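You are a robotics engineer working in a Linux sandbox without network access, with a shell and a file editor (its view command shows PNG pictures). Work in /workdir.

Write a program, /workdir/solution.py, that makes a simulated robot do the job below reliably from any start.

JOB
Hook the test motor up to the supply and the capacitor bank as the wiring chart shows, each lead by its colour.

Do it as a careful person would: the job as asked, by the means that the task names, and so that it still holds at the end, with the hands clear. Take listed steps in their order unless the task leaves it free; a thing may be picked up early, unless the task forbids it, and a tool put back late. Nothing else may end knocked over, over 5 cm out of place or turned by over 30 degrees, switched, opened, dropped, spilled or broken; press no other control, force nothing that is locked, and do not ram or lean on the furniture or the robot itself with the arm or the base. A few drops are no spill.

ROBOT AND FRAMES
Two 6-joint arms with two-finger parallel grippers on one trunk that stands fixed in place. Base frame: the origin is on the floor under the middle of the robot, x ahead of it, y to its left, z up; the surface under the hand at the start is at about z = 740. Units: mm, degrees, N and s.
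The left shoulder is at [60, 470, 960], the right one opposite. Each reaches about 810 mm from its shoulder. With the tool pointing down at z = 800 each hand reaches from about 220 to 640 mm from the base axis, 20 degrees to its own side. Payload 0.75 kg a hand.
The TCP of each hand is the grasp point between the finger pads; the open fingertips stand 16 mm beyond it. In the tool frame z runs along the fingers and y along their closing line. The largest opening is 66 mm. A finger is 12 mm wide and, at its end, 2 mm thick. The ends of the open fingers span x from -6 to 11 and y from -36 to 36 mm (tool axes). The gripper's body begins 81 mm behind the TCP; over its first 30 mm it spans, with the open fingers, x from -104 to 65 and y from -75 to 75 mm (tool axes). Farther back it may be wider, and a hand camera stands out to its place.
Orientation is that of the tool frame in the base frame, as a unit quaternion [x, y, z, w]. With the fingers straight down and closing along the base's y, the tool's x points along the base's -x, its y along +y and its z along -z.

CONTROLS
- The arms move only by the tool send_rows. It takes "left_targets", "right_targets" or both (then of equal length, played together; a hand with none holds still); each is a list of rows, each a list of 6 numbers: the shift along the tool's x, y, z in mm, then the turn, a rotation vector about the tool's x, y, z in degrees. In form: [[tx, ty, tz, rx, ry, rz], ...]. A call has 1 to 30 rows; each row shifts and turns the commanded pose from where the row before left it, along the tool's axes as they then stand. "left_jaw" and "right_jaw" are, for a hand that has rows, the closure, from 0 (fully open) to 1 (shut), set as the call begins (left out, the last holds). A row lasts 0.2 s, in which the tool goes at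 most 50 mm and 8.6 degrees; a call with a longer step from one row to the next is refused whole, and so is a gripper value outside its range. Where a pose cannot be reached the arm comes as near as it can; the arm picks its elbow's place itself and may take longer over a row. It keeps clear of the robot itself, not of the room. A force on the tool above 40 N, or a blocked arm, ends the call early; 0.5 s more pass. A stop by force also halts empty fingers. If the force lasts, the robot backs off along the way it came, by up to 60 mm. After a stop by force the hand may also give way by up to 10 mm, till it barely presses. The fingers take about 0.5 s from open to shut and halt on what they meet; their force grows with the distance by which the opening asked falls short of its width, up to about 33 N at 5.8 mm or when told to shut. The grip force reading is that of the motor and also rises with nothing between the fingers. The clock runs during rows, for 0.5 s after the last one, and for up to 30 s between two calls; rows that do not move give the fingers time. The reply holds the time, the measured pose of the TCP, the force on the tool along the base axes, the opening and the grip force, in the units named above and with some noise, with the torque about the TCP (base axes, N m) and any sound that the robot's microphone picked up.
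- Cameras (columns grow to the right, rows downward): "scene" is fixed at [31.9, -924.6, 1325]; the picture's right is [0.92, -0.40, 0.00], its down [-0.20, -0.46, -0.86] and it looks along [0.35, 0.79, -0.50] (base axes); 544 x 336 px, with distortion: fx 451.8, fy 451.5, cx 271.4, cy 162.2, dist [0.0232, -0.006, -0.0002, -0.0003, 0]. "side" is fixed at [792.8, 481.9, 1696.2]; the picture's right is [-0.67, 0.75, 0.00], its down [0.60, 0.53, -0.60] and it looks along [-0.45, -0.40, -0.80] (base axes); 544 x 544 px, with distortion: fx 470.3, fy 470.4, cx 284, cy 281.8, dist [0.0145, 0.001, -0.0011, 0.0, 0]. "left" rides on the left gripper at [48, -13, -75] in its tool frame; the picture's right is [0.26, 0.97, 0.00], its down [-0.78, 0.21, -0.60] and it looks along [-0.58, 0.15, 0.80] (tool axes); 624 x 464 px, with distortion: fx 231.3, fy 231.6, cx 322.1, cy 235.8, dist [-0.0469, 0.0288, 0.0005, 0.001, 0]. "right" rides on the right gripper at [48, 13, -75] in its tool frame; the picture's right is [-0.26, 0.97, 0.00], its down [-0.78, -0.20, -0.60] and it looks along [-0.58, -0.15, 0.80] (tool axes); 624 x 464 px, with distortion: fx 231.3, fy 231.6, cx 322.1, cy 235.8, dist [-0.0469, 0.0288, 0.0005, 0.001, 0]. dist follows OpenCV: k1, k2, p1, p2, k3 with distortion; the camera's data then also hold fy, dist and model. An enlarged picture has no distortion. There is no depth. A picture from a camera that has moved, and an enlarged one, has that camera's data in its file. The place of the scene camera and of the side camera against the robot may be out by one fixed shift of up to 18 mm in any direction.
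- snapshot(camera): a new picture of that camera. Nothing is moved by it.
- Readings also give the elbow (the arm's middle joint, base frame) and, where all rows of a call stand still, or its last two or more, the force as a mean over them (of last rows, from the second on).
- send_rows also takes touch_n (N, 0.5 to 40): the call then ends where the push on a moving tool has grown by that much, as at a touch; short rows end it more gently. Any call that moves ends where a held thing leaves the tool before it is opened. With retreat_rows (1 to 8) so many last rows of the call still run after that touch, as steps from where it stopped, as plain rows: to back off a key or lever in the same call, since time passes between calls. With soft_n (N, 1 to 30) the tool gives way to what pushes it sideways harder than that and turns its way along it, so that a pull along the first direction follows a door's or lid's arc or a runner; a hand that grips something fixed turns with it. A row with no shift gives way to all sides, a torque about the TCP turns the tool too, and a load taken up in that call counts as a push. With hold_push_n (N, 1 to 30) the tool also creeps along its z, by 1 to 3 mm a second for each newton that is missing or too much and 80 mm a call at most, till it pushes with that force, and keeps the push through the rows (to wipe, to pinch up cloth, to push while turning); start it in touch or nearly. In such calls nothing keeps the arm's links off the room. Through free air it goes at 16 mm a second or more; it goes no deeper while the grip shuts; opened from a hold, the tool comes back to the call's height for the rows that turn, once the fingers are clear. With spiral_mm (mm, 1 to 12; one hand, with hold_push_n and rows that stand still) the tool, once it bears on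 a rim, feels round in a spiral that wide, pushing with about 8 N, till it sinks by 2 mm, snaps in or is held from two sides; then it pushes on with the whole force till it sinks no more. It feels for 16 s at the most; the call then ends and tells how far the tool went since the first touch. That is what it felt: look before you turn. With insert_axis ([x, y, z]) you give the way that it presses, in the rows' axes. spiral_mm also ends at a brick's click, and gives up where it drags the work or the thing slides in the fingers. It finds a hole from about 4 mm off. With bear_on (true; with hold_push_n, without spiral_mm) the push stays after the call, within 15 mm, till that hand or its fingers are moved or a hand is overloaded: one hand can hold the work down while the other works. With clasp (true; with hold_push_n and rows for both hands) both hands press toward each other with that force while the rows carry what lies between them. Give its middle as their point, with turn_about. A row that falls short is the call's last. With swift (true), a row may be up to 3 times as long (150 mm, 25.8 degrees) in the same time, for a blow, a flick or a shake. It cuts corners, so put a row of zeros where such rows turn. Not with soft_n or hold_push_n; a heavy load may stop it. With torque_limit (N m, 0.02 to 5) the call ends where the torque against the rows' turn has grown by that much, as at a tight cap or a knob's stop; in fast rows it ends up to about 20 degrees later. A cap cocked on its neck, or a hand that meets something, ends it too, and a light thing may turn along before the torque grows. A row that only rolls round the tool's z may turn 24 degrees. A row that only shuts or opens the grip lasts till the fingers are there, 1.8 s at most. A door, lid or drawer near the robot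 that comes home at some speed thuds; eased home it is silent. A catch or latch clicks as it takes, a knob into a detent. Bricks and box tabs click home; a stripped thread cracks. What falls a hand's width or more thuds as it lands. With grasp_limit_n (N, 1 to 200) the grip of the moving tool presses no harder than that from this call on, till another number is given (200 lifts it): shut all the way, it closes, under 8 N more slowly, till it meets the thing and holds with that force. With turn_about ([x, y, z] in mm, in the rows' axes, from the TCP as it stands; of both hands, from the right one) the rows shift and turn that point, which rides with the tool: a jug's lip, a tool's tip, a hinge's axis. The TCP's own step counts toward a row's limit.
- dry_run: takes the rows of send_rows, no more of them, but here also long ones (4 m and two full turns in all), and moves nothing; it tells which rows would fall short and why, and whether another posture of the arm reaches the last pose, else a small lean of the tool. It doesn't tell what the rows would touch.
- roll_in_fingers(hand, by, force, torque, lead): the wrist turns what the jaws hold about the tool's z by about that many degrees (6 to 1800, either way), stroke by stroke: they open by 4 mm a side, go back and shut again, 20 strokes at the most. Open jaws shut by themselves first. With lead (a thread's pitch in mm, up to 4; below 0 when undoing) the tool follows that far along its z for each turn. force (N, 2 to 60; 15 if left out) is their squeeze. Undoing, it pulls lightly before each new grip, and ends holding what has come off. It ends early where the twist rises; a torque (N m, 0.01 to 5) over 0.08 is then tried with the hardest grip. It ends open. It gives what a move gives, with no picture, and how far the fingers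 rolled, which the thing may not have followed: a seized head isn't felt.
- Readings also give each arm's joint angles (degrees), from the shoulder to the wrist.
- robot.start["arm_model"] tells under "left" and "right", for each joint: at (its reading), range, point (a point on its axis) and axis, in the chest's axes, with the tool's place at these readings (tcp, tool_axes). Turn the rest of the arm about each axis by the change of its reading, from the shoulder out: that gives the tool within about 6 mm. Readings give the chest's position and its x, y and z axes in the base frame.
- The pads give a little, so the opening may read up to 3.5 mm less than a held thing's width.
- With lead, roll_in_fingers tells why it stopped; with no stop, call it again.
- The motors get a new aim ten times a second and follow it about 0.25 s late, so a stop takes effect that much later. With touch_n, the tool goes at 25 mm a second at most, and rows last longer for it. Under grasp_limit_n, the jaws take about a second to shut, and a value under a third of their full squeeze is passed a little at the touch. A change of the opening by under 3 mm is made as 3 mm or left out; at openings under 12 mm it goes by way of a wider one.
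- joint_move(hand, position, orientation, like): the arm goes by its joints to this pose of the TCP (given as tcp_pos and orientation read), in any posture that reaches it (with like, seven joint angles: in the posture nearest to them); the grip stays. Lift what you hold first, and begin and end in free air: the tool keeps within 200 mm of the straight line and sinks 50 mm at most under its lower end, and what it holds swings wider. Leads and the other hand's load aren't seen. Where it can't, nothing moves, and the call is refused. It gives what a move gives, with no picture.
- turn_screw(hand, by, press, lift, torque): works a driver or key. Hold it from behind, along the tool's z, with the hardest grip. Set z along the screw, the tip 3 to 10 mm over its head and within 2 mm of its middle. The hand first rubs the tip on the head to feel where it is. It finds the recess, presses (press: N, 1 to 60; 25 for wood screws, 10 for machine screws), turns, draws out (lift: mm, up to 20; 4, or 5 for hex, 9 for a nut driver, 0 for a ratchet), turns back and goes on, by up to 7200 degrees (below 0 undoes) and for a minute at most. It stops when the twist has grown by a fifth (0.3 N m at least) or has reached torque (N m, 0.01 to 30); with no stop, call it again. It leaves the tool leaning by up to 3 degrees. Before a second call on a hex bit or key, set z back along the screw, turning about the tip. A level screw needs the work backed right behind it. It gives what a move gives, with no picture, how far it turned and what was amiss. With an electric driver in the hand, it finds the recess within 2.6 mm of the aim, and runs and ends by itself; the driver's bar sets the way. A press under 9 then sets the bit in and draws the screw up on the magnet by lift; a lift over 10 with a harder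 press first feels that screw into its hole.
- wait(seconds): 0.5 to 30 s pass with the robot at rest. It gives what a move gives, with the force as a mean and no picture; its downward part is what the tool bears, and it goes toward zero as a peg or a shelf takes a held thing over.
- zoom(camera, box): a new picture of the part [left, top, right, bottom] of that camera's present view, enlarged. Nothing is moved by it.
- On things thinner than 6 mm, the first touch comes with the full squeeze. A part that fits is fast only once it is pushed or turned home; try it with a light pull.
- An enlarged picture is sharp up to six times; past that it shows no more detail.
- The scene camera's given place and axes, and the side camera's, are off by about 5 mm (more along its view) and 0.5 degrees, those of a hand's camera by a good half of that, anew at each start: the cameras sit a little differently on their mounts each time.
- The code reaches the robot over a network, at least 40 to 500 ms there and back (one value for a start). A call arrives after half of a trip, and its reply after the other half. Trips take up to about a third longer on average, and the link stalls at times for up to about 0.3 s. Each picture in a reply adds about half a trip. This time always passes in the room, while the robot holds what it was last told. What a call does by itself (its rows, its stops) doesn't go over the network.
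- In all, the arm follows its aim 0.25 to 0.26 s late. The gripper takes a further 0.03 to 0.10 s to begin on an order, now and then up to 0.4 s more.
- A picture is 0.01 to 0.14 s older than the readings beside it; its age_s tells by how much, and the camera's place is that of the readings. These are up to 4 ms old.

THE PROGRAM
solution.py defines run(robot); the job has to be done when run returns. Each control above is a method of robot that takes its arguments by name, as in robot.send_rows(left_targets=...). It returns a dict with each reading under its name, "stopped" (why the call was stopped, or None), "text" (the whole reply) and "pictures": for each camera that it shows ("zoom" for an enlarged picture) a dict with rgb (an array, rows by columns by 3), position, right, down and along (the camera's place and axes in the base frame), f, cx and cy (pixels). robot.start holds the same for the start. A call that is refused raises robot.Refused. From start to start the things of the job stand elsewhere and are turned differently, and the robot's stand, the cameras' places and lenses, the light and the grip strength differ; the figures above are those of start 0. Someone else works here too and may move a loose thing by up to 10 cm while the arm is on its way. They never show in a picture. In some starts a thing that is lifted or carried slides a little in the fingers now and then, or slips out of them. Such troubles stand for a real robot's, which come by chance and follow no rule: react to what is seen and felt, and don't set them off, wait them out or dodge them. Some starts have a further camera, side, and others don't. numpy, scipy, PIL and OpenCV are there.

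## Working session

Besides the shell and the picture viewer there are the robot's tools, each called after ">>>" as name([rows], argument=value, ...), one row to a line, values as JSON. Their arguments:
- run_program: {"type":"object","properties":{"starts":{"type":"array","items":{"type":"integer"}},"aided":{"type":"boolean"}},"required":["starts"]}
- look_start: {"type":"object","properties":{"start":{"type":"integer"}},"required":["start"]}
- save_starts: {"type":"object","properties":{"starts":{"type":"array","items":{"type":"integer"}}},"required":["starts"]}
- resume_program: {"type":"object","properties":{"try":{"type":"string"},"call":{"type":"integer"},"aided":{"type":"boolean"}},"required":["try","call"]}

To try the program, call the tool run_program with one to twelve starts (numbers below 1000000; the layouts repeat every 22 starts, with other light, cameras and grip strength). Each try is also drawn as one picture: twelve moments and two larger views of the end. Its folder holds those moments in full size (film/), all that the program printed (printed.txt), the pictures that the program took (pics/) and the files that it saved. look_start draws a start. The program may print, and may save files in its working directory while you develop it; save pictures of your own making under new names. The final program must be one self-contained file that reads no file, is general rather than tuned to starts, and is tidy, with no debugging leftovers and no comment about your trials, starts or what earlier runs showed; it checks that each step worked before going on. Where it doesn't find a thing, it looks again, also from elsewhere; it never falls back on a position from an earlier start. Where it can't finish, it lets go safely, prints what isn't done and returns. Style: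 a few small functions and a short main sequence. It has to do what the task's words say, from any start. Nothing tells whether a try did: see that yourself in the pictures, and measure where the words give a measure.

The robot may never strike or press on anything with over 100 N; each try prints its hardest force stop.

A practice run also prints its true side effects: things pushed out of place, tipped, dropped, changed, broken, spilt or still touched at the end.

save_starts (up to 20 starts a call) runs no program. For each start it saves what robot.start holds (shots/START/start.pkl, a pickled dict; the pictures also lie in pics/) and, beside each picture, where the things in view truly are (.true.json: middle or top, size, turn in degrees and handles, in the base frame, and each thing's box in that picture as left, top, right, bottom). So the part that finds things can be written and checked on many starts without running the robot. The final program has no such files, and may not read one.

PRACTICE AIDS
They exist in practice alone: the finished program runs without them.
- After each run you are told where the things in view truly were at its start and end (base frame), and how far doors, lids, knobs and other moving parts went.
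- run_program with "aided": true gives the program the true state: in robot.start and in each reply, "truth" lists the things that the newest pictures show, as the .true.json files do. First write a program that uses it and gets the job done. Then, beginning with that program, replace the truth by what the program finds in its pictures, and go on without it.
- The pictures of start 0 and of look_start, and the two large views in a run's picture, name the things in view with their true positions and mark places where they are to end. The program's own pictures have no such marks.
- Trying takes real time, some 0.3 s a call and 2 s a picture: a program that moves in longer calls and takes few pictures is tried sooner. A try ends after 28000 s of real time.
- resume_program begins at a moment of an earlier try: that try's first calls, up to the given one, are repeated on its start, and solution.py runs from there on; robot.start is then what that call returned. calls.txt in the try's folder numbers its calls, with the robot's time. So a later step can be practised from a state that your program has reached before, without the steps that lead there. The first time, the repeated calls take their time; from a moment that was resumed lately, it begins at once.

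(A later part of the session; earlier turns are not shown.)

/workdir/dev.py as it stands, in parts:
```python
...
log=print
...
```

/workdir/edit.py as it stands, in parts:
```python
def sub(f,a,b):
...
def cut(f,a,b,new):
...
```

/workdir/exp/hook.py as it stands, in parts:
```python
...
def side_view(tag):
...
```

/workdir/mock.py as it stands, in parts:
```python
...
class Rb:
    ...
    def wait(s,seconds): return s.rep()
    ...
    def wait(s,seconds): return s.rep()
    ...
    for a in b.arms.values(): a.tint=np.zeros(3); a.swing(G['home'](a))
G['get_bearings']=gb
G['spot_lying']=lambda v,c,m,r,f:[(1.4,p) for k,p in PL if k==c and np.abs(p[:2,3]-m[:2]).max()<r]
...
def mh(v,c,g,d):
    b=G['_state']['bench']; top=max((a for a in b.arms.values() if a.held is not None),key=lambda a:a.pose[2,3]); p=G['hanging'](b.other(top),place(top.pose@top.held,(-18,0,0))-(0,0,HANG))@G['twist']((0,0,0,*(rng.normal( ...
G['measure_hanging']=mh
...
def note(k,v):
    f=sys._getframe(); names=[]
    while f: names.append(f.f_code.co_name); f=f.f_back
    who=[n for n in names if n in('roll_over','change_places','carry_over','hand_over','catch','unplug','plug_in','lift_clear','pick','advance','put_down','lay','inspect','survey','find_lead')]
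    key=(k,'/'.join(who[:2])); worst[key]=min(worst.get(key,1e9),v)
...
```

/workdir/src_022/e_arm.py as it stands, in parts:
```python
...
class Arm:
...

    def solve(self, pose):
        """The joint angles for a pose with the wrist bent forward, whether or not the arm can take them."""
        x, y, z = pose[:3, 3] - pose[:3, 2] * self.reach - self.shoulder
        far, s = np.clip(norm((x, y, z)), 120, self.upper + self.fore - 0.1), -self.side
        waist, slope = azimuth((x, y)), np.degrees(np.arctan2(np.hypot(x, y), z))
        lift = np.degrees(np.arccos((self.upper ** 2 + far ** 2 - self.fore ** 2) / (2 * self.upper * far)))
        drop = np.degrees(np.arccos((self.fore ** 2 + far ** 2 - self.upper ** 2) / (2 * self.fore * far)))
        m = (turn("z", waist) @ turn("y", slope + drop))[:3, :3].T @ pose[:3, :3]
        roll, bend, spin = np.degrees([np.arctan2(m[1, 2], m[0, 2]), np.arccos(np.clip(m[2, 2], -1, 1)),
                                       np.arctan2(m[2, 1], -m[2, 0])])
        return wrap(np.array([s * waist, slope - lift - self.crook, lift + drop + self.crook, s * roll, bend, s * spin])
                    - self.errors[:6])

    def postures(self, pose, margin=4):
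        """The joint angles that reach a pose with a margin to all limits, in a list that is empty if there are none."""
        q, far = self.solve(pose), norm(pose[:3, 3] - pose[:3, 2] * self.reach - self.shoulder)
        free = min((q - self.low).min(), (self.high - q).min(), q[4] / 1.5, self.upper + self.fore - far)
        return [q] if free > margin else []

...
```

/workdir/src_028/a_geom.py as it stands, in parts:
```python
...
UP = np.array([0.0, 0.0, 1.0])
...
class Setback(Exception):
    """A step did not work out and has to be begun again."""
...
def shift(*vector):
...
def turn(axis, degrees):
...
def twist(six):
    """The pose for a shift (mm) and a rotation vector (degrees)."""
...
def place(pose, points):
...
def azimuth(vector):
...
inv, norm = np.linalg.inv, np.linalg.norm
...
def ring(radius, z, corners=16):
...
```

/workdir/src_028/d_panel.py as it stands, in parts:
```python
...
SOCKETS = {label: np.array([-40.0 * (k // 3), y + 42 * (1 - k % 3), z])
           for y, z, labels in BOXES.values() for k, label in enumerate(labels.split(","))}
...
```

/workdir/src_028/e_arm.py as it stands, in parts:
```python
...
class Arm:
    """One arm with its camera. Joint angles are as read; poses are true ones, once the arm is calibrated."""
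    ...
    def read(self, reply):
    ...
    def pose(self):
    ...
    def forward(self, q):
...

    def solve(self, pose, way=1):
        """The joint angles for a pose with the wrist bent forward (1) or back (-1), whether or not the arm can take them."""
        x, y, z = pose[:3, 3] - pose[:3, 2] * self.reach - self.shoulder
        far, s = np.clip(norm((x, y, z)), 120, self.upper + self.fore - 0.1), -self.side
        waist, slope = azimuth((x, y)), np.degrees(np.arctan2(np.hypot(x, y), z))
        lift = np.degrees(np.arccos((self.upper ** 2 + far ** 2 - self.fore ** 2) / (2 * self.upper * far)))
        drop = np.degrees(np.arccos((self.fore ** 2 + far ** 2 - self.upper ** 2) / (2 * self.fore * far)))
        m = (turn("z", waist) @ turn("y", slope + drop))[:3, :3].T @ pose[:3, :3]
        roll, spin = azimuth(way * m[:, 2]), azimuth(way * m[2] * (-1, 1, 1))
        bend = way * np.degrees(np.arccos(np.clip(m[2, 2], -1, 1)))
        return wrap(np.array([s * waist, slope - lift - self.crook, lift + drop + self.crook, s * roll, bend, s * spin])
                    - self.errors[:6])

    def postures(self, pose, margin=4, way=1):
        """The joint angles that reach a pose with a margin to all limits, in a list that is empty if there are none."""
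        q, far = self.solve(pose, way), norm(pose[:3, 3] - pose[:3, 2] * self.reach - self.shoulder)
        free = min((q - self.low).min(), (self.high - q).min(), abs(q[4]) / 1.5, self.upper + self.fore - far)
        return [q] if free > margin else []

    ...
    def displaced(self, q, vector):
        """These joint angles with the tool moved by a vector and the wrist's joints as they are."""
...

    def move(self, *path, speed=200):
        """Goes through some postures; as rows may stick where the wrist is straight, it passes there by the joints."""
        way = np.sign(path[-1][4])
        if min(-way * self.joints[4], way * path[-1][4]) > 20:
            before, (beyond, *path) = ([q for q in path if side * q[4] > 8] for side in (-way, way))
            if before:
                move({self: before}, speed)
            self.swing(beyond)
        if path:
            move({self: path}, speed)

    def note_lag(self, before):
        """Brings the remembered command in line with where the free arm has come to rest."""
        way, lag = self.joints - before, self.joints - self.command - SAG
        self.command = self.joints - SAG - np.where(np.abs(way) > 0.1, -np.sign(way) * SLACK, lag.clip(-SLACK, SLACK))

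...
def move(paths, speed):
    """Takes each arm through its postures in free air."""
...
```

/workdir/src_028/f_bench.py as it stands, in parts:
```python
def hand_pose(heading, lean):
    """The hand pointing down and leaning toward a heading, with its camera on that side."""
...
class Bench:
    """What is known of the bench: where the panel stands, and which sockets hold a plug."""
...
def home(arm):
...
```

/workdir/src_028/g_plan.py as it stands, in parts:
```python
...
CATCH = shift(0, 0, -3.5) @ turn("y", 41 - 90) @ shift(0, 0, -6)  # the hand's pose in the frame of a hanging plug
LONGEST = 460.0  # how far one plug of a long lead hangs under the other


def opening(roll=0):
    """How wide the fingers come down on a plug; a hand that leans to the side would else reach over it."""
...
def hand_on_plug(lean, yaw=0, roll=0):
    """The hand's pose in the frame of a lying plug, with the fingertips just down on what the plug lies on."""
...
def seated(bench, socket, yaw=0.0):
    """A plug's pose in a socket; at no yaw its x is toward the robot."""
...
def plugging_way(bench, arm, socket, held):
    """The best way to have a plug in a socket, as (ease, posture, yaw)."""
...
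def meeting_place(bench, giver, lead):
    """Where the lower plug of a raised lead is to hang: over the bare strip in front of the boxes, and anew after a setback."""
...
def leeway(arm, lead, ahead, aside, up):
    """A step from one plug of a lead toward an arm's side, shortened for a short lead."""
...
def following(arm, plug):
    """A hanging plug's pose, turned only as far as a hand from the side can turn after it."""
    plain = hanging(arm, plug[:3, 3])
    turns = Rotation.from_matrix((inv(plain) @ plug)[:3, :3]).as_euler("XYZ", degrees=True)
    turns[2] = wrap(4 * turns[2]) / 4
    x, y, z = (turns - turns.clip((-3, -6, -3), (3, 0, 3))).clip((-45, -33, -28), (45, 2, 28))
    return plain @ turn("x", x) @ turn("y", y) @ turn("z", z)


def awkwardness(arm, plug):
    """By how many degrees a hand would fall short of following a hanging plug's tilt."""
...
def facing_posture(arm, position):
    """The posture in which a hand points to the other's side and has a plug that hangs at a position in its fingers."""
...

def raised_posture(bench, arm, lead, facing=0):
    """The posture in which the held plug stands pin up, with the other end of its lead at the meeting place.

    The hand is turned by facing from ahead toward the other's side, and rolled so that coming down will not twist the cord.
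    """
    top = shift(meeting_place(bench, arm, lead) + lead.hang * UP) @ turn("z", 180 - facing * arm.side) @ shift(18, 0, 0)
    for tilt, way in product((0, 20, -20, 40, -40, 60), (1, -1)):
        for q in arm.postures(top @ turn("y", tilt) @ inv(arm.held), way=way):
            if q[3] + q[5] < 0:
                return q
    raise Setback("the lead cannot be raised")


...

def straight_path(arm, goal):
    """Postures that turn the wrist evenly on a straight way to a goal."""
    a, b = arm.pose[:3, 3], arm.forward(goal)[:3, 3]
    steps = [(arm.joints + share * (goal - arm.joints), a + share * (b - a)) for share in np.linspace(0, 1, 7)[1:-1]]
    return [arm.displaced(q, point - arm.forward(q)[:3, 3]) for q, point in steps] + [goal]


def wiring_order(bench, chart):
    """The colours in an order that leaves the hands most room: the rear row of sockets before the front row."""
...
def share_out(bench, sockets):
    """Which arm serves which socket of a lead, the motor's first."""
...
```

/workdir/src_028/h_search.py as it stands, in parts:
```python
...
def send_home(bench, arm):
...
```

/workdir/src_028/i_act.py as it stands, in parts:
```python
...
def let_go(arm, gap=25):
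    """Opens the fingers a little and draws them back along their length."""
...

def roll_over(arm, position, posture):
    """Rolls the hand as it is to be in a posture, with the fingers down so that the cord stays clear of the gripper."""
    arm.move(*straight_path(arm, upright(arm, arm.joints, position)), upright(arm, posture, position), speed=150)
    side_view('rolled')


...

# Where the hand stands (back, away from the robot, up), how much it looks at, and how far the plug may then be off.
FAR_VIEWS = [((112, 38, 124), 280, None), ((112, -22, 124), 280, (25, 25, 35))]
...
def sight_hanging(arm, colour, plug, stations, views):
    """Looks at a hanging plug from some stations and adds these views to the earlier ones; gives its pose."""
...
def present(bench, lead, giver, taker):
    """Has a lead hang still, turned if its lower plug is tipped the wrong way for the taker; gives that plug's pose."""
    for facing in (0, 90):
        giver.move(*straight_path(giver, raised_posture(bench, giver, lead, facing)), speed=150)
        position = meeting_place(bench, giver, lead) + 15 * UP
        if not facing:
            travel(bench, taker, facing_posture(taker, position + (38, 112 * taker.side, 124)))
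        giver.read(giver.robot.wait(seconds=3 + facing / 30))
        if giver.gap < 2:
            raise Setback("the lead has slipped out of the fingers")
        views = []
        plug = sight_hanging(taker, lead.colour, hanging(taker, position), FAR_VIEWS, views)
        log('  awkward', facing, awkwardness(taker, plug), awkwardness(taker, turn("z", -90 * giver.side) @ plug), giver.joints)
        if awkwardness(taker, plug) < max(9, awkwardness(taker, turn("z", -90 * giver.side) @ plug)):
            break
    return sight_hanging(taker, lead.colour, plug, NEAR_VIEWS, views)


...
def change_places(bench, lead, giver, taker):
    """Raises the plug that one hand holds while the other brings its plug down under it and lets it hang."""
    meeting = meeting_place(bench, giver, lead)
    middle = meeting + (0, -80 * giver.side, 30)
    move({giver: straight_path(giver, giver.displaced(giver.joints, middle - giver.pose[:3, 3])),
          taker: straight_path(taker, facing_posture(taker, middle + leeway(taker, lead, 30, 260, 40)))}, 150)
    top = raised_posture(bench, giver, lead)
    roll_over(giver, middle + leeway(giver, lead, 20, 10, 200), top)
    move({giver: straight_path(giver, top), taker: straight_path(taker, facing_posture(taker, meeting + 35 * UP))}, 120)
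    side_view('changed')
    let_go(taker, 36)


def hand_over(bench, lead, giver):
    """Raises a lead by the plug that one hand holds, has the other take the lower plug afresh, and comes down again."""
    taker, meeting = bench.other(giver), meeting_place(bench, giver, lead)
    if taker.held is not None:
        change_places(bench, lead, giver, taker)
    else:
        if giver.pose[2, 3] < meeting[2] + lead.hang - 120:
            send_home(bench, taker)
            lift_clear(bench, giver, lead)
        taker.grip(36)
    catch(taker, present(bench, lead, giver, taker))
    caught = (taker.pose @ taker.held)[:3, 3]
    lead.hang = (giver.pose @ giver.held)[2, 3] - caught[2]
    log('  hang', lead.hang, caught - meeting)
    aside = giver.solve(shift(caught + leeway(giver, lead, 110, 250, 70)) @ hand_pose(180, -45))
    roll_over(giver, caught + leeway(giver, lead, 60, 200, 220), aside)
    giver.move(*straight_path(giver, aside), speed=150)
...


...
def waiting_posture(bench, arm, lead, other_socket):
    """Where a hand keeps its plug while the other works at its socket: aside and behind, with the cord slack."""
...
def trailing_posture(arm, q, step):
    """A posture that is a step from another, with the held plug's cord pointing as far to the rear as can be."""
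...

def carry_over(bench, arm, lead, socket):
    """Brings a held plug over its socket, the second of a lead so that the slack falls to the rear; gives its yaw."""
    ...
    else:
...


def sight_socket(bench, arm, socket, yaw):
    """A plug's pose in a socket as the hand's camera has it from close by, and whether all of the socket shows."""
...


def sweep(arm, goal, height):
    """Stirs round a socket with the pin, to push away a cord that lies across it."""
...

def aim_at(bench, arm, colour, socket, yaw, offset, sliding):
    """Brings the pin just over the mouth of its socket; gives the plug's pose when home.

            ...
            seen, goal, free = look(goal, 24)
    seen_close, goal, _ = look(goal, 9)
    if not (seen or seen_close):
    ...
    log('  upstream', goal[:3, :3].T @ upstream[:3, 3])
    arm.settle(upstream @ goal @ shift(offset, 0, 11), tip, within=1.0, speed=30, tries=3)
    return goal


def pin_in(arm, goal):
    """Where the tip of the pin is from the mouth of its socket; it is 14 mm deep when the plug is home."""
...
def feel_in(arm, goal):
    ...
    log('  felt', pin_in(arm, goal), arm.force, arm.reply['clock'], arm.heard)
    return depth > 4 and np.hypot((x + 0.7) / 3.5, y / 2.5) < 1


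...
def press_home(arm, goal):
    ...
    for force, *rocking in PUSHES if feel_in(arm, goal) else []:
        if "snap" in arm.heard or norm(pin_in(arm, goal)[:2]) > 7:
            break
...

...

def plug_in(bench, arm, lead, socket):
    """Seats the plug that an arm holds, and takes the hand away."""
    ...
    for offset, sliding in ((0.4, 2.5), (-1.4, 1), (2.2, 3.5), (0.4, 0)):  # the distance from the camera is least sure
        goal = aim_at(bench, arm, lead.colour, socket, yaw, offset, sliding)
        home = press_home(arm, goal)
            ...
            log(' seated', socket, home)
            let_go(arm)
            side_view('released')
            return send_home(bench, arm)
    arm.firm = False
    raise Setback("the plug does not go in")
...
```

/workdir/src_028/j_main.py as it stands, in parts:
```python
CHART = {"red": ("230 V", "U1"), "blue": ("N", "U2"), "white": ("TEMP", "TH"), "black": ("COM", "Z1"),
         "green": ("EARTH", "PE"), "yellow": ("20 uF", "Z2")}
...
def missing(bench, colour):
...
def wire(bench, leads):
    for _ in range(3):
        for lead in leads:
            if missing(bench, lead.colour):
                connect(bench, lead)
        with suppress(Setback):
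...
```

```bash
cd /workdir
python3 - <<'E'
from edit import *
# 1. forward wrist only
cut('e_arm.py','    def solve(self, pose, way=1):','        x, y, z = pose','''    def solve(self, pose):
        """The joint angles for a pose with the wrist bent forward, whether or not the arm can take them."""
''')
sub('e_arm.py','''        roll, spin = azimuth(way * m[:, 2]), azimuth(way * m[2] * (-1, 1, 1))
        bend = way * np.degrees(np.arccos(np.clip(m[2, 2], -1, 1)))
''','''        roll, bend, spin = azimuth(m[:, 2]), np.degrees(np.arccos(np.clip(m[2, 2], -1, 1))), azimuth(m[2] * (-1, 1, 1))
''')
sub('e_arm.py','def postures(self, pose, margin=4, way=1):','def postures(self, pose, margin=4):')
sub('e_arm.py','self.solve(pose, way)','self.solve(pose)')
sub('e_arm.py','abs(q[4]) / 1.5','q[4] / 1.5')
cut('e_arm.py','    def move(self, *path, speed=200):','    def note_lag','''    def move(self, *path, speed=200):
        move({self: path}, speed)

''')
cut('g_plan.py','def raised_posture','def straight_path','''def raised_postures(bench, arm, lead, facing):
    """The postures in which the held plug stands about pin up, with the other end of its lead at the meeting place.

    The hand is turned by facing from ahead toward the other's side, and rolled so that coming down will not twist the cord.
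    """
    top = shift(meeting_place(bench, arm, lead) + (lead.hang - 40) * UP) @ turn("z", 180 - facing * arm.side) @ shift(18, 0, 0)
    poses = [top @ twist((0, 0, 0, *tilt, 0)) @ shift(40 * UP) @ inv(arm.held) for tilt in TILTS if not facing or norm(tilt) < 46]
    return [q for pose in poses for q in arm.postures(pose) if q[3] < 0 and roll_of(q) < -90]


def raised_posture(bench, arm, lead, facing=0):
    for q in raised_postures(bench, arm, lead, facing):
        return q
    raise Setback("the lead cannot be raised")


def roll_of(q):
    return q[3] + q[5]


def upright(arm, roll, position):
    """The posture with the fingers about straight down at a position."""
    down = arm.solve(shift(position) @ hand_pose(180, 0))
    down[2] = min(down[2], arm.high[2] - 4)
    down[3:] = 0, np.clip(180 - down[1] - down[2], 15, 120), np.clip(roll, -170, 170)
    return arm.displaced(down, position - arm.forward(down)[:3, 3])


def outstretched(arm, roll, position):
    """A posture with the wrist nearly straight, in which the hand reaches high up."""
    q = np.r_[arm.solve(shift(position) @ hand_pose(180, 0))[0], -10, 85, 0, 45, roll]
    return arm.displaced(q, position - arm.forward(q)[:3, 3])


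''')
sub('g_plan.py','''LONGEST = 460.0  # how far one plug of a long lead hangs under the other
''','''LONGEST = 460.0  # how far one plug of a long lead hangs under the other
TURNED = 65  # how far a raised lead can be turned, to show the next face of its lower plug
TILTS = sorted(product(range(-60, 61, 10), repeat=2), key=norm)
''')
sub('g_plan.py','.clip((-45, -33, -28), (45, 2, 28))','.clip((-45, -33, -32), (45, 2, 32))')
cut('i_act.py','def roll_over','# Where the hand stands','''def roll_over(arm, position, roll):
    """Rolls the hand at a position, with the fingers down so that the cord stays clear of the gripper."""
    arm.move(*straight_path(arm, upright(arm, roll_of(arm.joints), position)), upright(arm, roll, position), speed=150)
    side_view('rolled')


def lay(arm, spot):
    """Takes a held lead sideways at its height, and brings its plug down to a spot on the bench."""
    down = upright(arm, roll_of(arm.joints), spot + 35 * UP)
    beside = arm.displaced(arm.joints, (0, spot[1] - arm.pose[1, 3], max(spot[2] + 250 - arm.pose[2, 3], 0)))
    arm.move(*straight_path(arm, beside), speed=120)
    arm.move(*straight_path(arm, arm.displaced(down, 150 * UP)), down, speed=120)


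def lift_clear(bench, arm, lead):
    """Lifts a lead by its plug till it hangs free, circling once so that it sheds any lead that lay on it.

    A whole turn of the hand is left till then, as a lead that is twisted where it lies throws a loop round others.
    """
    spot = np.array([np.clip(arm.pose[0, 3] - 50, 270, 560), arm.pose[1, 3], bench.table + lead.hang + 65])
    roll = 170 if roll_of(arm.joints) > 60 else -170
    roll_over(arm, spot - 230 * UP, roll)
    arm.move(*straight_path(arm, outstretched(arm, roll, spot)), speed=130)
    side_view('lifted')
    arm.move(*(outstretched(arm, roll, spot + step) for step in (*ring(60, 0, 8) * (-1, 1, 1), 0, 110 * UP)), speed=200)
    side_view('circled')
    if roll > 0:
        spot = np.array([280, 400 * arm.side, bench.table + 455])
        arm.move(*straight_path(arm, outstretched(arm, roll, spot + 150 * UP)), speed=150)
        roll_over(arm, spot, -roll)
        arm.move(*straight_path(arm, outstretched(arm, -roll, spot + 150 * UP)), speed=150)


''')
sub('i_act.py','    for facing in (0, 90):\n','    for facing in (0, TURNED):\n')
cut('i_act.py',"        log('  awkward'","    return sight_hanging(taker","""        now, turned = (awkwardness(taker, turn("z", angle) @ plug) for angle in (0, -TURNED * giver.side))
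        log('  awkward', facing, now, turned, giver.joints)
        if now < max(9, turned) or not raised_postures(bench, giver, lead, TURNED):
            break
""")
sub('i_act.py','roll_over(giver, middle + leeway(giver, lead, 20, 10, 200), top)','roll_over(giver, middle + leeway(giver, lead, 20, 10, 200), roll_of(top))')
sub('i_act.py','roll_over(giver, caught + leeway(giver, lead, 60, 200, 220), aside)','roll_over(giver, caught + leeway(giver, lead, 60, 200, 220), roll_of(aside))')
cut('i_act.py','def carry_over','def sight_socket','''def carry_over(bench, arm, lead, socket, rear=50):
    """Brings a held plug over its socket, and gives its yaw.

    The second plug of a lead comes down behind the rear row of sockets by rear (mm), so that the slack falls there.
    """
    other = bench.other(arm)
    score, q, yaw = plugging_way(bench, arm, socket, arm.held)
    log('  carry', socket, arm.joints, q, yaw, score)
    if q is None:
        raise Setback("there is no room for the hand at the socket")
    if other.held is None:
        for step in (leeway(arm, lead, 40, 40, 290), (rear - SOCKETS[socket][0], 0, 100)):
            arm.move(*straight_path(arm, trailing_posture(arm, q, step)), speed=120)
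        arm.read(arm.robot.wait(seconds=3))
        side_view('trailed')
        arm.move(*straight_path(arm, arm.displaced(q, 65 * UP)), speed=100)
    else:
        move({arm: straight_path(arm, arm.displaced(q, 100 * UP)),
              other: straight_path(other, waiting_posture(bench, other, lead, socket))}, 150)
    side_view('carried')
    return yaw


''')
cut('i_act.py','def aim_at','    seen_close, goal','''def aim_at(bench, arm, lead, socket, yaw, offset, sliding):
    """Brings the pin just over the mouth of its socket, cleared of cords; gives the plug's pose when home.

    The pin stands off by offset (mm) toward the camera, and by what it will slide under a push of sliding (N).
    """
    look = partial(look_over, bench, arm, lead.colour, socket, yaw)
    seen, goal, free = look(seated(bench, socket, yaw), 24)
    for rear, height in ((90, 1), (70, 0)):
        if not free and bench.other(arm).held is None:
            carry_over(bench, arm, lead, socket, rear)
            seen, goal, free = look(goal, 24)
        if not free:
            sweep(arm, goal, height)
            seen, goal, free = look(goal, 24)
''')
sub('i_act.py','tip, within=1.0, speed=30, tries=3)','tip, within=1.0, speed=30, tries=5)')
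sub('i_act.py','np.hypot((x + 0.7) / 3.5, y / 2.5) < 1','np.hypot((x + 0.5) / 3, (y - 0.3) / 2.2) < 1')
sub('i_act.py','norm(pin_in(arm, goal)[:2]) > 7','norm(pin_in(arm, goal)[:2]) > 4')
sub('i_act.py','aim_at(bench, arm, lead.colour, socket, yaw, offset, sliding)','aim_at(bench, arm, lead, socket, yaw, offset, sliding)')
sub('i_act.py','''            let_go(arm)
            side_view('released')
            return send_home(bench, arm)
''','''            return withdraw(bench, arm)
''')
sub('i_act.py','def plug_in(bench','''def withdraw(bench, arm):
    """Lets go of a seated plug and leaves; if the cord holds the hand back, tips the gripper to let it slide off."""
    let_go(arm)
    side_view('released')
    slack = arm.joints
    for roll in (-75, 75):
        with suppress(Stop):
            return send_home(bench, arm)
        tipped = arm.displaced(slack + (0, 0, 0, 0, 0, roll), 25 * UP).clip(arm.low + 2, arm.high - 2)
        with suppress(Stop):
            arm.move(slack, tipped, arm.displaced(tipped, (0, -roll * 1.6 * arm.side, 0)), speed=60)
        side_view('unhooked')
    send_home(bench, arm)


def plug_in(bench''')
sub('j_main.py','''        for lead in leads:
            if missing(bench, lead.colour):
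                connect''','''        for lead in leads[:3] + leads:  # the rear row is hard to reach once the front row is filled
            if missing(bench, lead.colour):
                connect''')
E
cat > t73.py <<'E'
from dev import *
class R: pass
r=R(); r.start=pickle.load(open('shots/0/start.pkl','rb'))
arms={n:Arm(r,n) for n in('left','right')}; b=Bench(arms); U2=pickle.load(open('U2.pkl','rb')); arm=arms['left']; print(arm.low,arm.high)
for L in (0,5,14):
  b.panel=shift(*U2[L][:2],788); o=[]
  for nm,held in [(g,inv(hand_on_plug(g))) for g in (35,28,15,0,-20,-35)]+[('c%d'%t,inv(CATCH)@turn('y',t)) for t in (0,20,-20)]:
    arm.held=held; k=[0,0]
    for sb in range(5):
      for hang in (410,460):
        for i,f in enumerate((0,TURNED)): k[i]+=bool(raised_postures(b,arm,SimpleNamespace(setbacks=sb,hang=hang),f))
    o.append((nm,*k))
  print(L,o)
for p in ((210,470,1265),(270,470,1375),(280,400,1345),(620,170,1265),(560,170,1375),(560,0,1375),(270,0,1265),(330,600,1265)):
    q=outstretched(arm,170,np.array(p,float)); print(p,q.round(),(arm.forward(q)[:3,3]-p).round(),arm.forward(q)[:3,2])
q=upright(arm,170,np.array((280,400,1195.))); print(q.round(),arm.forward(q)[:3,3],arm.forward(q)[:3,2])
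# which end of the rail goes down for a roll
for n,a in arms.items():
    b.panel=shift(*U2[5][:2],788); s,q,y=plugging_way(b,a,'TEMP' if n=='left' else '20 uF',inv(CATCH)); print(n,q.round())
    for roll in (-75,75):
        T=a.forward(q+(0,0,0,0,0,roll)); T0=a.forward(q); low=np.sign(-T[2,1]); print('  roll',roll,'lower end was at y',(T0[:3,1]*low)[1].round(2))
E
python3 t73.py
```

```text
[-175. -104.    2. -175. -105. -175.] [175.  70. 159. 175. 126. 175.]
0 [(35, 10, 10), (28, 10, 10), (15, 10, 10), (0, 10, 10), (-20, 10, 10), (-35, 10, 10), ('c0', 10, 10), ('c20', 10, 10), ('c-20', 10, 10)]
5 [(35, 10, 10), (28, 10, 10), (15, 10, 10), (0, 10, 0), (-20, 10, 1), (-35, 10, 1), ('c0', 10, 10), ('c20', 10, 10), ('c-20', 10, 10)]
14 [(35, 10, 10), (28, 10, 10), (15, 10, 3), (0, 10, 0), (-20, 10, 0), (-35, 10, 0), ('c0', 10, 10), ('c20', 10, 9), ('c-20', 10, 10)]
(210, 470, 1265) [ -0. -77. 126.   0.  45. 170.] [ 0.  0. -0.] [ 1.    0.   -0.08]
(270, 470, 1375) [ -0. -55. 102.   0.  45. 170.] [-0.  0. -0.] [ 1.    0.   -0.04]
(280, 400, 1345) [ 18. -53. 106.   0.  45. 170.] [-0.  0. -0.] [ 0.95 -0.3  -0.13]
(620, 170, 1265) [ 28.  24.  42.   0.  45. 170.] [-0.  0. -0.] [ 0.83 -0.44 -0.35]
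(560, 170, 1375) [ 31.  17.  37.   0.  45. 170.] [-0.  0. -0.] [ 0.85 -0.51 -0.16]
(560, 0, 1375) [ 43.  39.  21.   0.  45. 170.] [   3.   -2. -126.] [ 0.7  -0.66 -0.27]
(270, 0, 1265) [ 66.  -2.  73.   0.  45. 170.] [-0.  0. -0.] [ 0.36 -0.81 -0.45]
(330, 600, 1265) [-26. -43. 110.   0.  45. 170.] [-0. -0. -0.] [ 0.84  0.4  -0.37]
[ 18. -19.  83.   0. 116. 170.] [ 280.  400. 1195.] [-0.  0. -1.]
left [ 61.  31. 112. -81.  42. 128.]
  roll -75 lower end was at y -1.0
  roll 75 lower end was at y 1.0
right [ 60.  28. 117. -85.  41. 132.]
  roll -75 lower end was at y 1.0
  roll 75 lower end was at y -1.0
```

```bash
cd /workdir && sed -i "s/G\['twist'\]((0,0,0,\*(rng.normal(size=3)\*(KINK,KINK\/4,KINK\/3))))/G['twist']((0,0,0,*(rng.normal(size=3)*(KINK\/4,KINK,KINK\/4))))/; s/p=G\['hanging'\](b.other(top),place(top.pose@top.held,(-18,0,0))-(0,0,HANG))/p=G['hanging'](b.other(top),place(top.pose@top.held,(-18,0,-40))-(0,0,HANG-40))@G['turn']('z',-25*top.side*(top.joints[3]<-148))/" mock.py && sed -i "s/^G\['get_bearings'\]=gb/G['get_bearings']=gb; del G['CHART']['yellow']/; s/'inspect','survey'/'withdraw','inspect','survey'/" mock.py && sed -i 's/leads\[:3\] + leads/leads[:3] + leads/' src/j_main.py && ./mk.sh && time (python3 mock.py 0 455 0 25 & python3 mock.py 14 455 0 25; wait) 2>&1 | cut -c1-500; for k in 0 14; do grep -E "awkward|setback" /tmp/mock$k/log.txt | awk '{printf "%s %s %s|", $1,$2,$3}'; echo; done
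```

```text
red twist -63; black twist 55; blue twist -75; white twist 104; green twist -65; mock done 14 821 slack roll_over/hand_over 20
black twist 81; blue twist -199; red twist -105; white twist 174; Not done: the green lead is not plugged into EARTH.
Not done: the green lead is not plugged into PE.
mock done 0 4082 room unplug/advance -4; slack roll_over/hand_over 19
awkward 0 3.39|awkward 0 30.3|awkward 65 6.6|awkward 0 6.53|awkward 0 24.02|awkward 65 6.69|awkward 0 6.63|awkward 0 30.63|awkward 65 3.11|awkward 0 42.62|awkward 65 20.99|
awkward 0 6.38|awkward 0 3.0|awkward 0 6.64|awkward 0 6.07|awkward 0 4.32|
real	1m54.694s
user	2m17.118s
sys	0m3.384s
```

```bash
cd /workdir && grep -E "carry|seated|\['" /tmp/mock0/log.txt | sed -n '1p;14,24p' | cut -c1-150; awk '/CHECKPOINT/{p=($4>=366&&$4<663)} p' runs/028_start127/log.txt | grep -E "CHECK|catch|held|gap|hang |setback|carry" | cut -c1-150 | head -60
```

```text
['black', 'blue', 'red', 'white', 'green']
  carry N [ 74.9  28.6 109.2 -74.   55.3 128.1] [ 74.9  34.2 109.1 -77.8  54.  134.5] 0 0.0
  carry N [ 75.   29.7 108.7 -74.   55.5 128. ] [ 74.9  34.2 109.1 -77.8  54.  134.5] 0 0.0
  carry N [ 74.9  28.6 109.2 -74.   55.3 128.1] [ 74.9  34.2 109.1 -77.8  54.  134.5] 0 0.0
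 seated N True
  carry U1 [  63.3   22.1  118.6  136.1   41.7 -153.9] [ 76.1  50.   73.7 -55.5  66.  114.7] -10 -1.55
 seated U1 True
  carry 230 V [ 50.7   5.2 124.  -51.9  50.   88.6] [ 73.1  29.9 118.8 -83.1  52.1 141. ] 0 0.0
  carry 230 V [ 73.   24.8 118.5 -78.6  53.3 133.5] [ 73.1  29.9 118.8 -83.1  52.1 141. ] 0 0.0
  carry 230 V [ 73.1  23.7 119.  -78.6  53.1 133.5] [ 73.1  29.9 118.8 -83.1  52.1 141. ] 0 0.0
  carry 230 V [ 73.   24.8 118.5 -78.5  53.1 133.5] [ 73.1  29.9 118.8 -83.1  52.1 141. ] 0 0.0
  carry 230 V [ 73.1  23.7 119.  -78.6  53.1 133.5] [ 73.1  29.9 118.8 -83.1  52.1 141. ] 0 0.0
CHECKPOINT black call 366 clock 654.2 view 92
 setback it found no way there; nothing moved
CHECKPOINT black call 386 clock 692.2 view 94
 setback it found no way there; nothing moved
CHECKPOINT black call 400 clock 710.5 view 96
 setback it found no way there; nothing moved
CHECKPOINT black call 414 clock 728.7 view 98
  catch [0.  2.  0.3] [-2.5 12.3  2.6] [-0.3 -0.9  0.7  0.1  0.2  0.4] [ 45.7  28.1  86.9  49.7  41.4 -75.9]
  gap 12.0
  hang 450.78 [  7.2 -11.5   6.1]
  held 102 [ 1.8  1.3 -0.6 -0.4 12.9 -0.2] 0.67 12.0
  held 103 [ 1.4  1.2 -2.3  0.9  1.3 -0.4] 0.75 12.0
CHECKPOINT black call 437 clock 767.7 view 104
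  carry Z1 [ 45.9  28.1  87.   49.8  40.7 -75.9] [ 61.2  57.4  67.1 -81.8  51.4 116.4] 0 -5.81
  held 104 [ 2.1  1.1 -0.4 -0.4 14.6  1.2] 0.67 12.0
  held 106 [ 2.   1.2 -0.4 -0.3 14.5  0.3] 0.69 12.0
  held 108 [ 1.8  1.2 -1.  -0.3 18.2  0.8] 0.69 12.0
  held 110 [ 1.8  1.1 -0.9 -0.1 19.   0.5] 0.69 12.0
  held 112 [ 1.5  1.2 -1.5 -0.4 20.7  0.3] 0.7 12.0
  held 114 [ 1.2  1.2 -1.5 -0.6 19.4  0.1] 0.68 12.0
  held 116 [ 1.   1.2 -3.8 -0.1 42.6  0.1] 0.62 12.0
 setback the plug does not sit well between the fingers
CHECKPOINT black call 495 clock 885.0 view 117
  gap 12.0
  held 129 [ 2.   1.2 -0.8 -0.3  0.   0.1] 0.8 12.0
CHECKPOINT black call 532 clock 946.0 view 130
  catch [-20.1  -0.5  -2.9] [-2.6 -5.5 -2.9] [ 0.2 -0.3  0.3  0.1 -0.2  0.1] [ 53.9  27.9  83.6  38.4  22.1 -71.8]
  gap 12.0
  hang 444.01 [14.4 -4.6  6.2]
  held 134 [-0.5  0.9 -1.5 -1.1 22.3  0.1] 0.64 12.0
  held 135 [ 1.6  1.2 -0.8  0.7 -0.1 -0.4] 0.75 11.8
CHECKPOINT black call 564 clock 1013.8 view 136
  catch [-18.    6.5  27.4] [ 9.1 20.5  6.5] [ 0.5  0.4 -0.2  0.   0.2  0.4] [ 48.5  37.   61.9  34.4  59.6 -87.1]
  gap 12.0
  hang 441.61 [7.1 7.5 3.8]
  held 140 [-0.3  1.3  0.   0.3 23.5 -0.8] 0.67 12.0
  held 141 [ 1.2  1.2 -0.8  0.9  0.3 -0.1] 0.77 11.8
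CHECKPOINT black call 594 clock 1074.1 view 142
  catch [-24.3  -4.  -28. ] [-14.4  18.1  -6.9] [ 0.1 -0.6 -0.5  0.  -0.   0.3] [ 62.6  23.1  95.5 -89.8  13.8  72.1]
  gap 12.0
  hang 429.13 [ 8.7 12.6 14. ]
  held 146 [-2.3  1.3  1.8  0.8 21.5 -0.1] 0.7 12.0
  held 147 [ 1.1  1.2 -1.1  1.3 -2.3 -0.3] 0.76 11.8
CHECKPOINT black call 624 clock 1136.2 view 148
  carry Z1 [ 62.6  23.2  95.3 -89.6  13.7  71.8] [  60.9   55.2   78.6 -105.7   48.7  133.9] -10 -4.4
  held 148 [-2.2  1.2  1.8  0.4 22.1 -0.3] 0.69 11.8
 setback the plug does not sit well between the fingers
CHECKPOINT black call 633 clock 1147.3 view 149
  catch [-25.6   8.4  27. ] [10.7 19.5 16. ] [-0.6  0.5  0.8 -0.1 -0.1  0.2] [ 49.   35.3  71.7  34.1  47.9 -95.2]
  gap 12.0
  hang 428.77 [16.2  5.1  3.9]
  held 153 [ 3.6  1.7 -2.6  0.9 22.2  2. ] 0.63 12.0
  held 154 [ 0.7  1.2 -1.1  0.9 -0.2  0.3] 0.78 11.8
```

```bash
cd /workdir && cat > t74.py <<'E'
from dev import *
class R: pass
r=R(); r.start=pickle.load(open('shots/0/start.pkl','rb'))
arms={n:Arm(r,n) for n in('left','right')}; b=Bench(arms); U2=pickle.load(open('U2.pkl','rb'))
giver,taker=arms['left'],arms['right']
for L in (0,5,14):
  b.panel=shift(*U2[L][:2],788)
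  for y in (50,0,-40,-80):
    lead=SimpleNamespace(setbacks=0,hang=460); p=meeting_place(b,giver,lead); p[1]=y
    o=[]
    for g in (35,15,-20):
        top=shift(p+(lead.hang-40)*UP)@turn('z',180)@shift(18,0,0)
        t=next((t for t in TILTS for q in giver.postures(top@twist((0,0,0,*t,0))@shift(40*UP)@hand_on_plug(g)) if q[3]<0 and roll_of(q)<-90),None); o.append(t)
    m=[]
    for st in ((50,0,55),(0,0,0)):
      for tz in (-12,0,12):
        ok=[tx for tx in range(0,46,5) if taker.postures(shift(p)@turn('y',180)@turn('x',tx)@turn('z',tz)@shift(st[0],0,-st[2])@CATCH)]; m.append(max(ok,default=None))
    T=shift(p)@turn('y',180)@turn('x',30)@CATCH
    print(L,y,'giver tilt',o,'taker max tx',m,taker.solve(T).round(),'side',facing_posture(taker,p).round(),facing_posture(taker,p+(38,-112,124)).round())
E
python3 t74.py; grep -E "CHECKPOINT green|carry" /tmp/mock0/log.txt | sed -n 25,34p | cut -c1-150
```

```text
0 50 giver tilt [(0, 0), (0, 0), (0, 20)] taker max tx [30, 15, 5, 45, 30, 15] [ 90.  60.  33. -52. 107.  69.] side [ 67.  18. 106.  63.  20. -77.] [ 52.  -5. 111.  45.  41. -64.]
0 0 giver tilt [(0, 0), (0, 0), (10, 30)] taker max tx [45, 35, 20, 45, 45, 45] [ 90.  45.  63. -50.  98.  81.] side [ 63.  11. 117.  73.  21. -90.] [ 46. -12. 119.  48.  45. -70.]
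0 -40 giver tilt [(0, 0), (0, 20), (0, 50)] taker max tx [45, 45, 35, 45, 45, 45] [ 90.  37.  78. -49.  93.  86.] side [ 60.   6. 125.  79.  23. -98.] [ 40. -18. 123.  49.  50. -75.]
0 -80 giver tilt [(-10, 10), (-10, 30), (-50, 60)] taker max tx [45, 45, 45, 45, 45, 45] [ 90.  30.  91. -49.  90.  90.] side [  56.    0.  132.   81.   25. -104.] [ 32. -22. 127.  50.  56. -80.]
5 50 giver tilt [(0, 0), (0, 0), (0, 20)] taker max tx [30, 15, 5, 40, 25, 10] [ 80.  66.  21. -55. 103.  58.] side [ 55.  26.  93.  58.  31. -79.] [ 40.   7.  96.  47.  51. -72.]
5 0 giver tilt [(0, 0), (0, 0), (0, 30)] taker max tx [45, 35, 20, 45, 45, 40] [ 79.  47.  59. -53.  91.  72.] side [ 51.  20. 104.  64.  32. -89.] [ 34.   2. 103.  50.  55. -78.]
5 -40 giver tilt [(0, 0), (0, 20), (20, 40)] taker max tx [45, 45, 40, 45, 45, 45] [ 78.  39.  74. -54.  86.  78.] side [ 47.  15. 111.  68.  34. -96.] [ 29.  -2. 107.  51.  58. -83.]
5 -80 giver tilt [(-20, 10), (-20, 30), (-50, 60)] taker max tx [45, 45, 45, 45, 45, 45] [ 77.  32.  87. -55.  82.  82.] side [  42.   11.  118.   70.   37. -102.] [ 22.  -5. 111.  52.  63. -88.]
14 50 giver tilt [(0, 0), (0, 0), (0, 20)] taker max tx [25, 10, 0, 30, 15, 5] [ 73.  70.  13. -56.  99.  51.] side [ 47.  34.  78.  53.  40. -76.] [ 34.  19.  79.  47.  59. -72.]
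14 0 giver tilt [(0, 0), (0, 10), (10, 30)] taker max tx [40, 30, 15, 45, 45, 30] [ 72.  52.  48. -55.  88.  64.] side [ 43.  28.  89.  58.  40. -86.] [ 29.  14.  87.  49.  62. -79.]
14 -40 giver tilt [(-10, 0), (-10, 20), (0, 50)] taker max tx [45, 45, 35, 45, 45, 45] [ 70.  43.  67. -56.  82.  71.] side [ 39.  24.  97.  61.  42. -92.] [ 24.  11.  91.  50.  65. -84.]
14 -80 giver tilt [(-20, 20), (-30, 30), None] taker max tx [45, 45, 45, 45, 45, 45] [ 69.  36.  80. -57.  77.  75.] side [ 35.  20. 103.  63.  44. -98.] [ 18.   8.  95.  51.  68. -88.]
CHECKPOINT green call 962 clock 0.0 view 185
CHECKPOINT green call 987 clock 0.0 view 192
CHECKPOINT green call 1011 clock 0.0 view 198
  carry PE [  64.1   19.1  115.9  123.6   30.8 -137.4] [  66.4   27.4  122.1 -143.8   21.1  156.6] 50 -14.38
CHECKPOINT green call 1067 clock 0.0 view 206
CHECKPOINT green call 1076 clock 0.0 view 207
  carry PE [  66.4   15.6  125.8 -143.8   21.1  156.6] [  66.4   27.4  122.1 -143.8   21.1  156.6] 50 -14.38
CHECKPOINT green call 1131 clock 0.0 view 215
CHECKPOINT green call 1140 clock 0.0 view 216
  carry PE [  66.4   15.6  125.8 -143.8   21.1  156.6] [  66.4   27.4  122.1 -143.8   21.1  156.6] 50 -14.38
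```

```bash
cd /workdir && awk '/CHECKPOINT/{p=($4>=1011&&$4<1131)} p' /tmp/mock0/log.txt | grep -vE "sweep|held|aim" | cut -c1-150 | head -24
```

```text
CHECKPOINT green call 1011 clock 0.0 view 198
  carry PE [  64.1   19.1  115.9  123.6   30.8 -137.4] [  66.4   27.4  122.1 -143.8   21.1  156.6] 50 -14.38
  upstream [ 2.5 -0.4 -0. ]
  press 14 [  0.4   1.8 -11.9] [0 0 0] snap 
  unload [  0.4   1.8 -11.9] [0 0 0] snap 
 seated PE True
CHECKPOINT green call 1067 clock 0.0 view 206
  gap 11.9
CHECKPOINT green call 1076 clock 0.0 view 207
  carry PE [  66.4   15.6  125.8 -143.8   21.1  156.6] [  66.4   27.4  122.1 -143.8   21.1  156.6] 50 -14.38
  upstream [ 2.5 -0.4 -0. ]
  press 14 [  0.4   1.8 -11.9] [0 0 0] snap 
  unload [  0.4   1.8 -11.9] [0 0 0] snap 
 seated PE True
```

```bash
cd /workdir && cat > t75.py <<'E'
from dev import *
class R: pass
r=R(); r.start=pickle.load(open('shots/0/start.pkl','rb'))
arms={n:Arm(r,n) for n in('left','right')}; b=Bench(arms); U2=pickle.load(open('U2.pkl','rb'))
for L,dx in ((0,0),(0,9),(0,-8),(9,0),(1,0),(3,0),(8,0)):
  b.panel=shift(U2[L][0]+dx,U2[L][1],788); b.filled={}; o=[]
  for c in wiring_order(b,CHART):
    for arm,s in share_out(b,CHART[c]).items():
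        e=[plugging_way(b,arm,s,inv(g)) for g in (CATCH,hand_on_plug(35),hand_on_plug(28))]; b.filled[s]=0
        if e[0][0]<-3: o.append('%s %s'%(s,'/'.join('%.0f@%s'%(x[0],x[2]) for x in e)))
  print(L,dx,o)
E
python3 t75.py; grep -h "^\[.*788\|^\[.*787\|^\[.*789" runs/024_start88/log.txt | head -2 | cut -c1-60;  grep -h carry runs/024_start88/log.txt | sed 's/\[.*\]//' | tr '\n' ' '
```

```text
0 0 ['Z2 -16@-50/-21@-70/-34@-50', '20 uF -7@70/-16@-60/-27@-60', 'PE -19@-40/-37@-40/-47@-40', 'EARTH -8@60/-16@60/-35@60', 'TH -31@-30/-inf@None/-inf@None', 'TEMP -7@-70/-13@-70/-27@60']
0 9 ['TH -6@50/-12@50/-33@50', 'TEMP -4@0/-4@60/-18@60', 'Z2 -8@-50/-14@-60/-29@-50', '20 uF -4@0/-7@-60/-18@-60', 'PE -12@0/-29@-30/-34@30', 'EARTH -5@0/-11@60/-22@40']
0 -8 ['TH -18@70/-27@70/-inf@None', 'TEMP -9@-70/-18@-70/-26@70', 'PE -19@70/-inf@None/-inf@None', 'EARTH -16@50/-28@60/-43@60', 'Z2 -inf@None/-33@-60/-inf@None', '20 uF -9@70/-26@-60/-35@-60']
9 0 []
1 0 []
3 0 ['Z1 -5@-50/-12@-40/-19@-30', 'Z2 -3@-40/-2@-40/-5@-50']
8 0 ['U1 -11@50/-16@40/-23@30', 'TH -5@50/-5@40/-5@40']
[347.2 -46.6 788.8   0.    0.    0.2] [-0.2  0.3 -0.2 -1.3  
  carry Z1  -10 -1.05   carry COM  0 0.0   carry U2  -10 -1.24   carry N  0 0.0   carry U1  -10 -2.61   carry 230 V  0 -13.93   carry TH  70 -16.06   carry TEMP  0 -3.98   carry Z2  -40 -9.97   carry 20 uF  -60 -7.65   carry PE  0 -18.68   carry EARTH  40 -23.23 
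```

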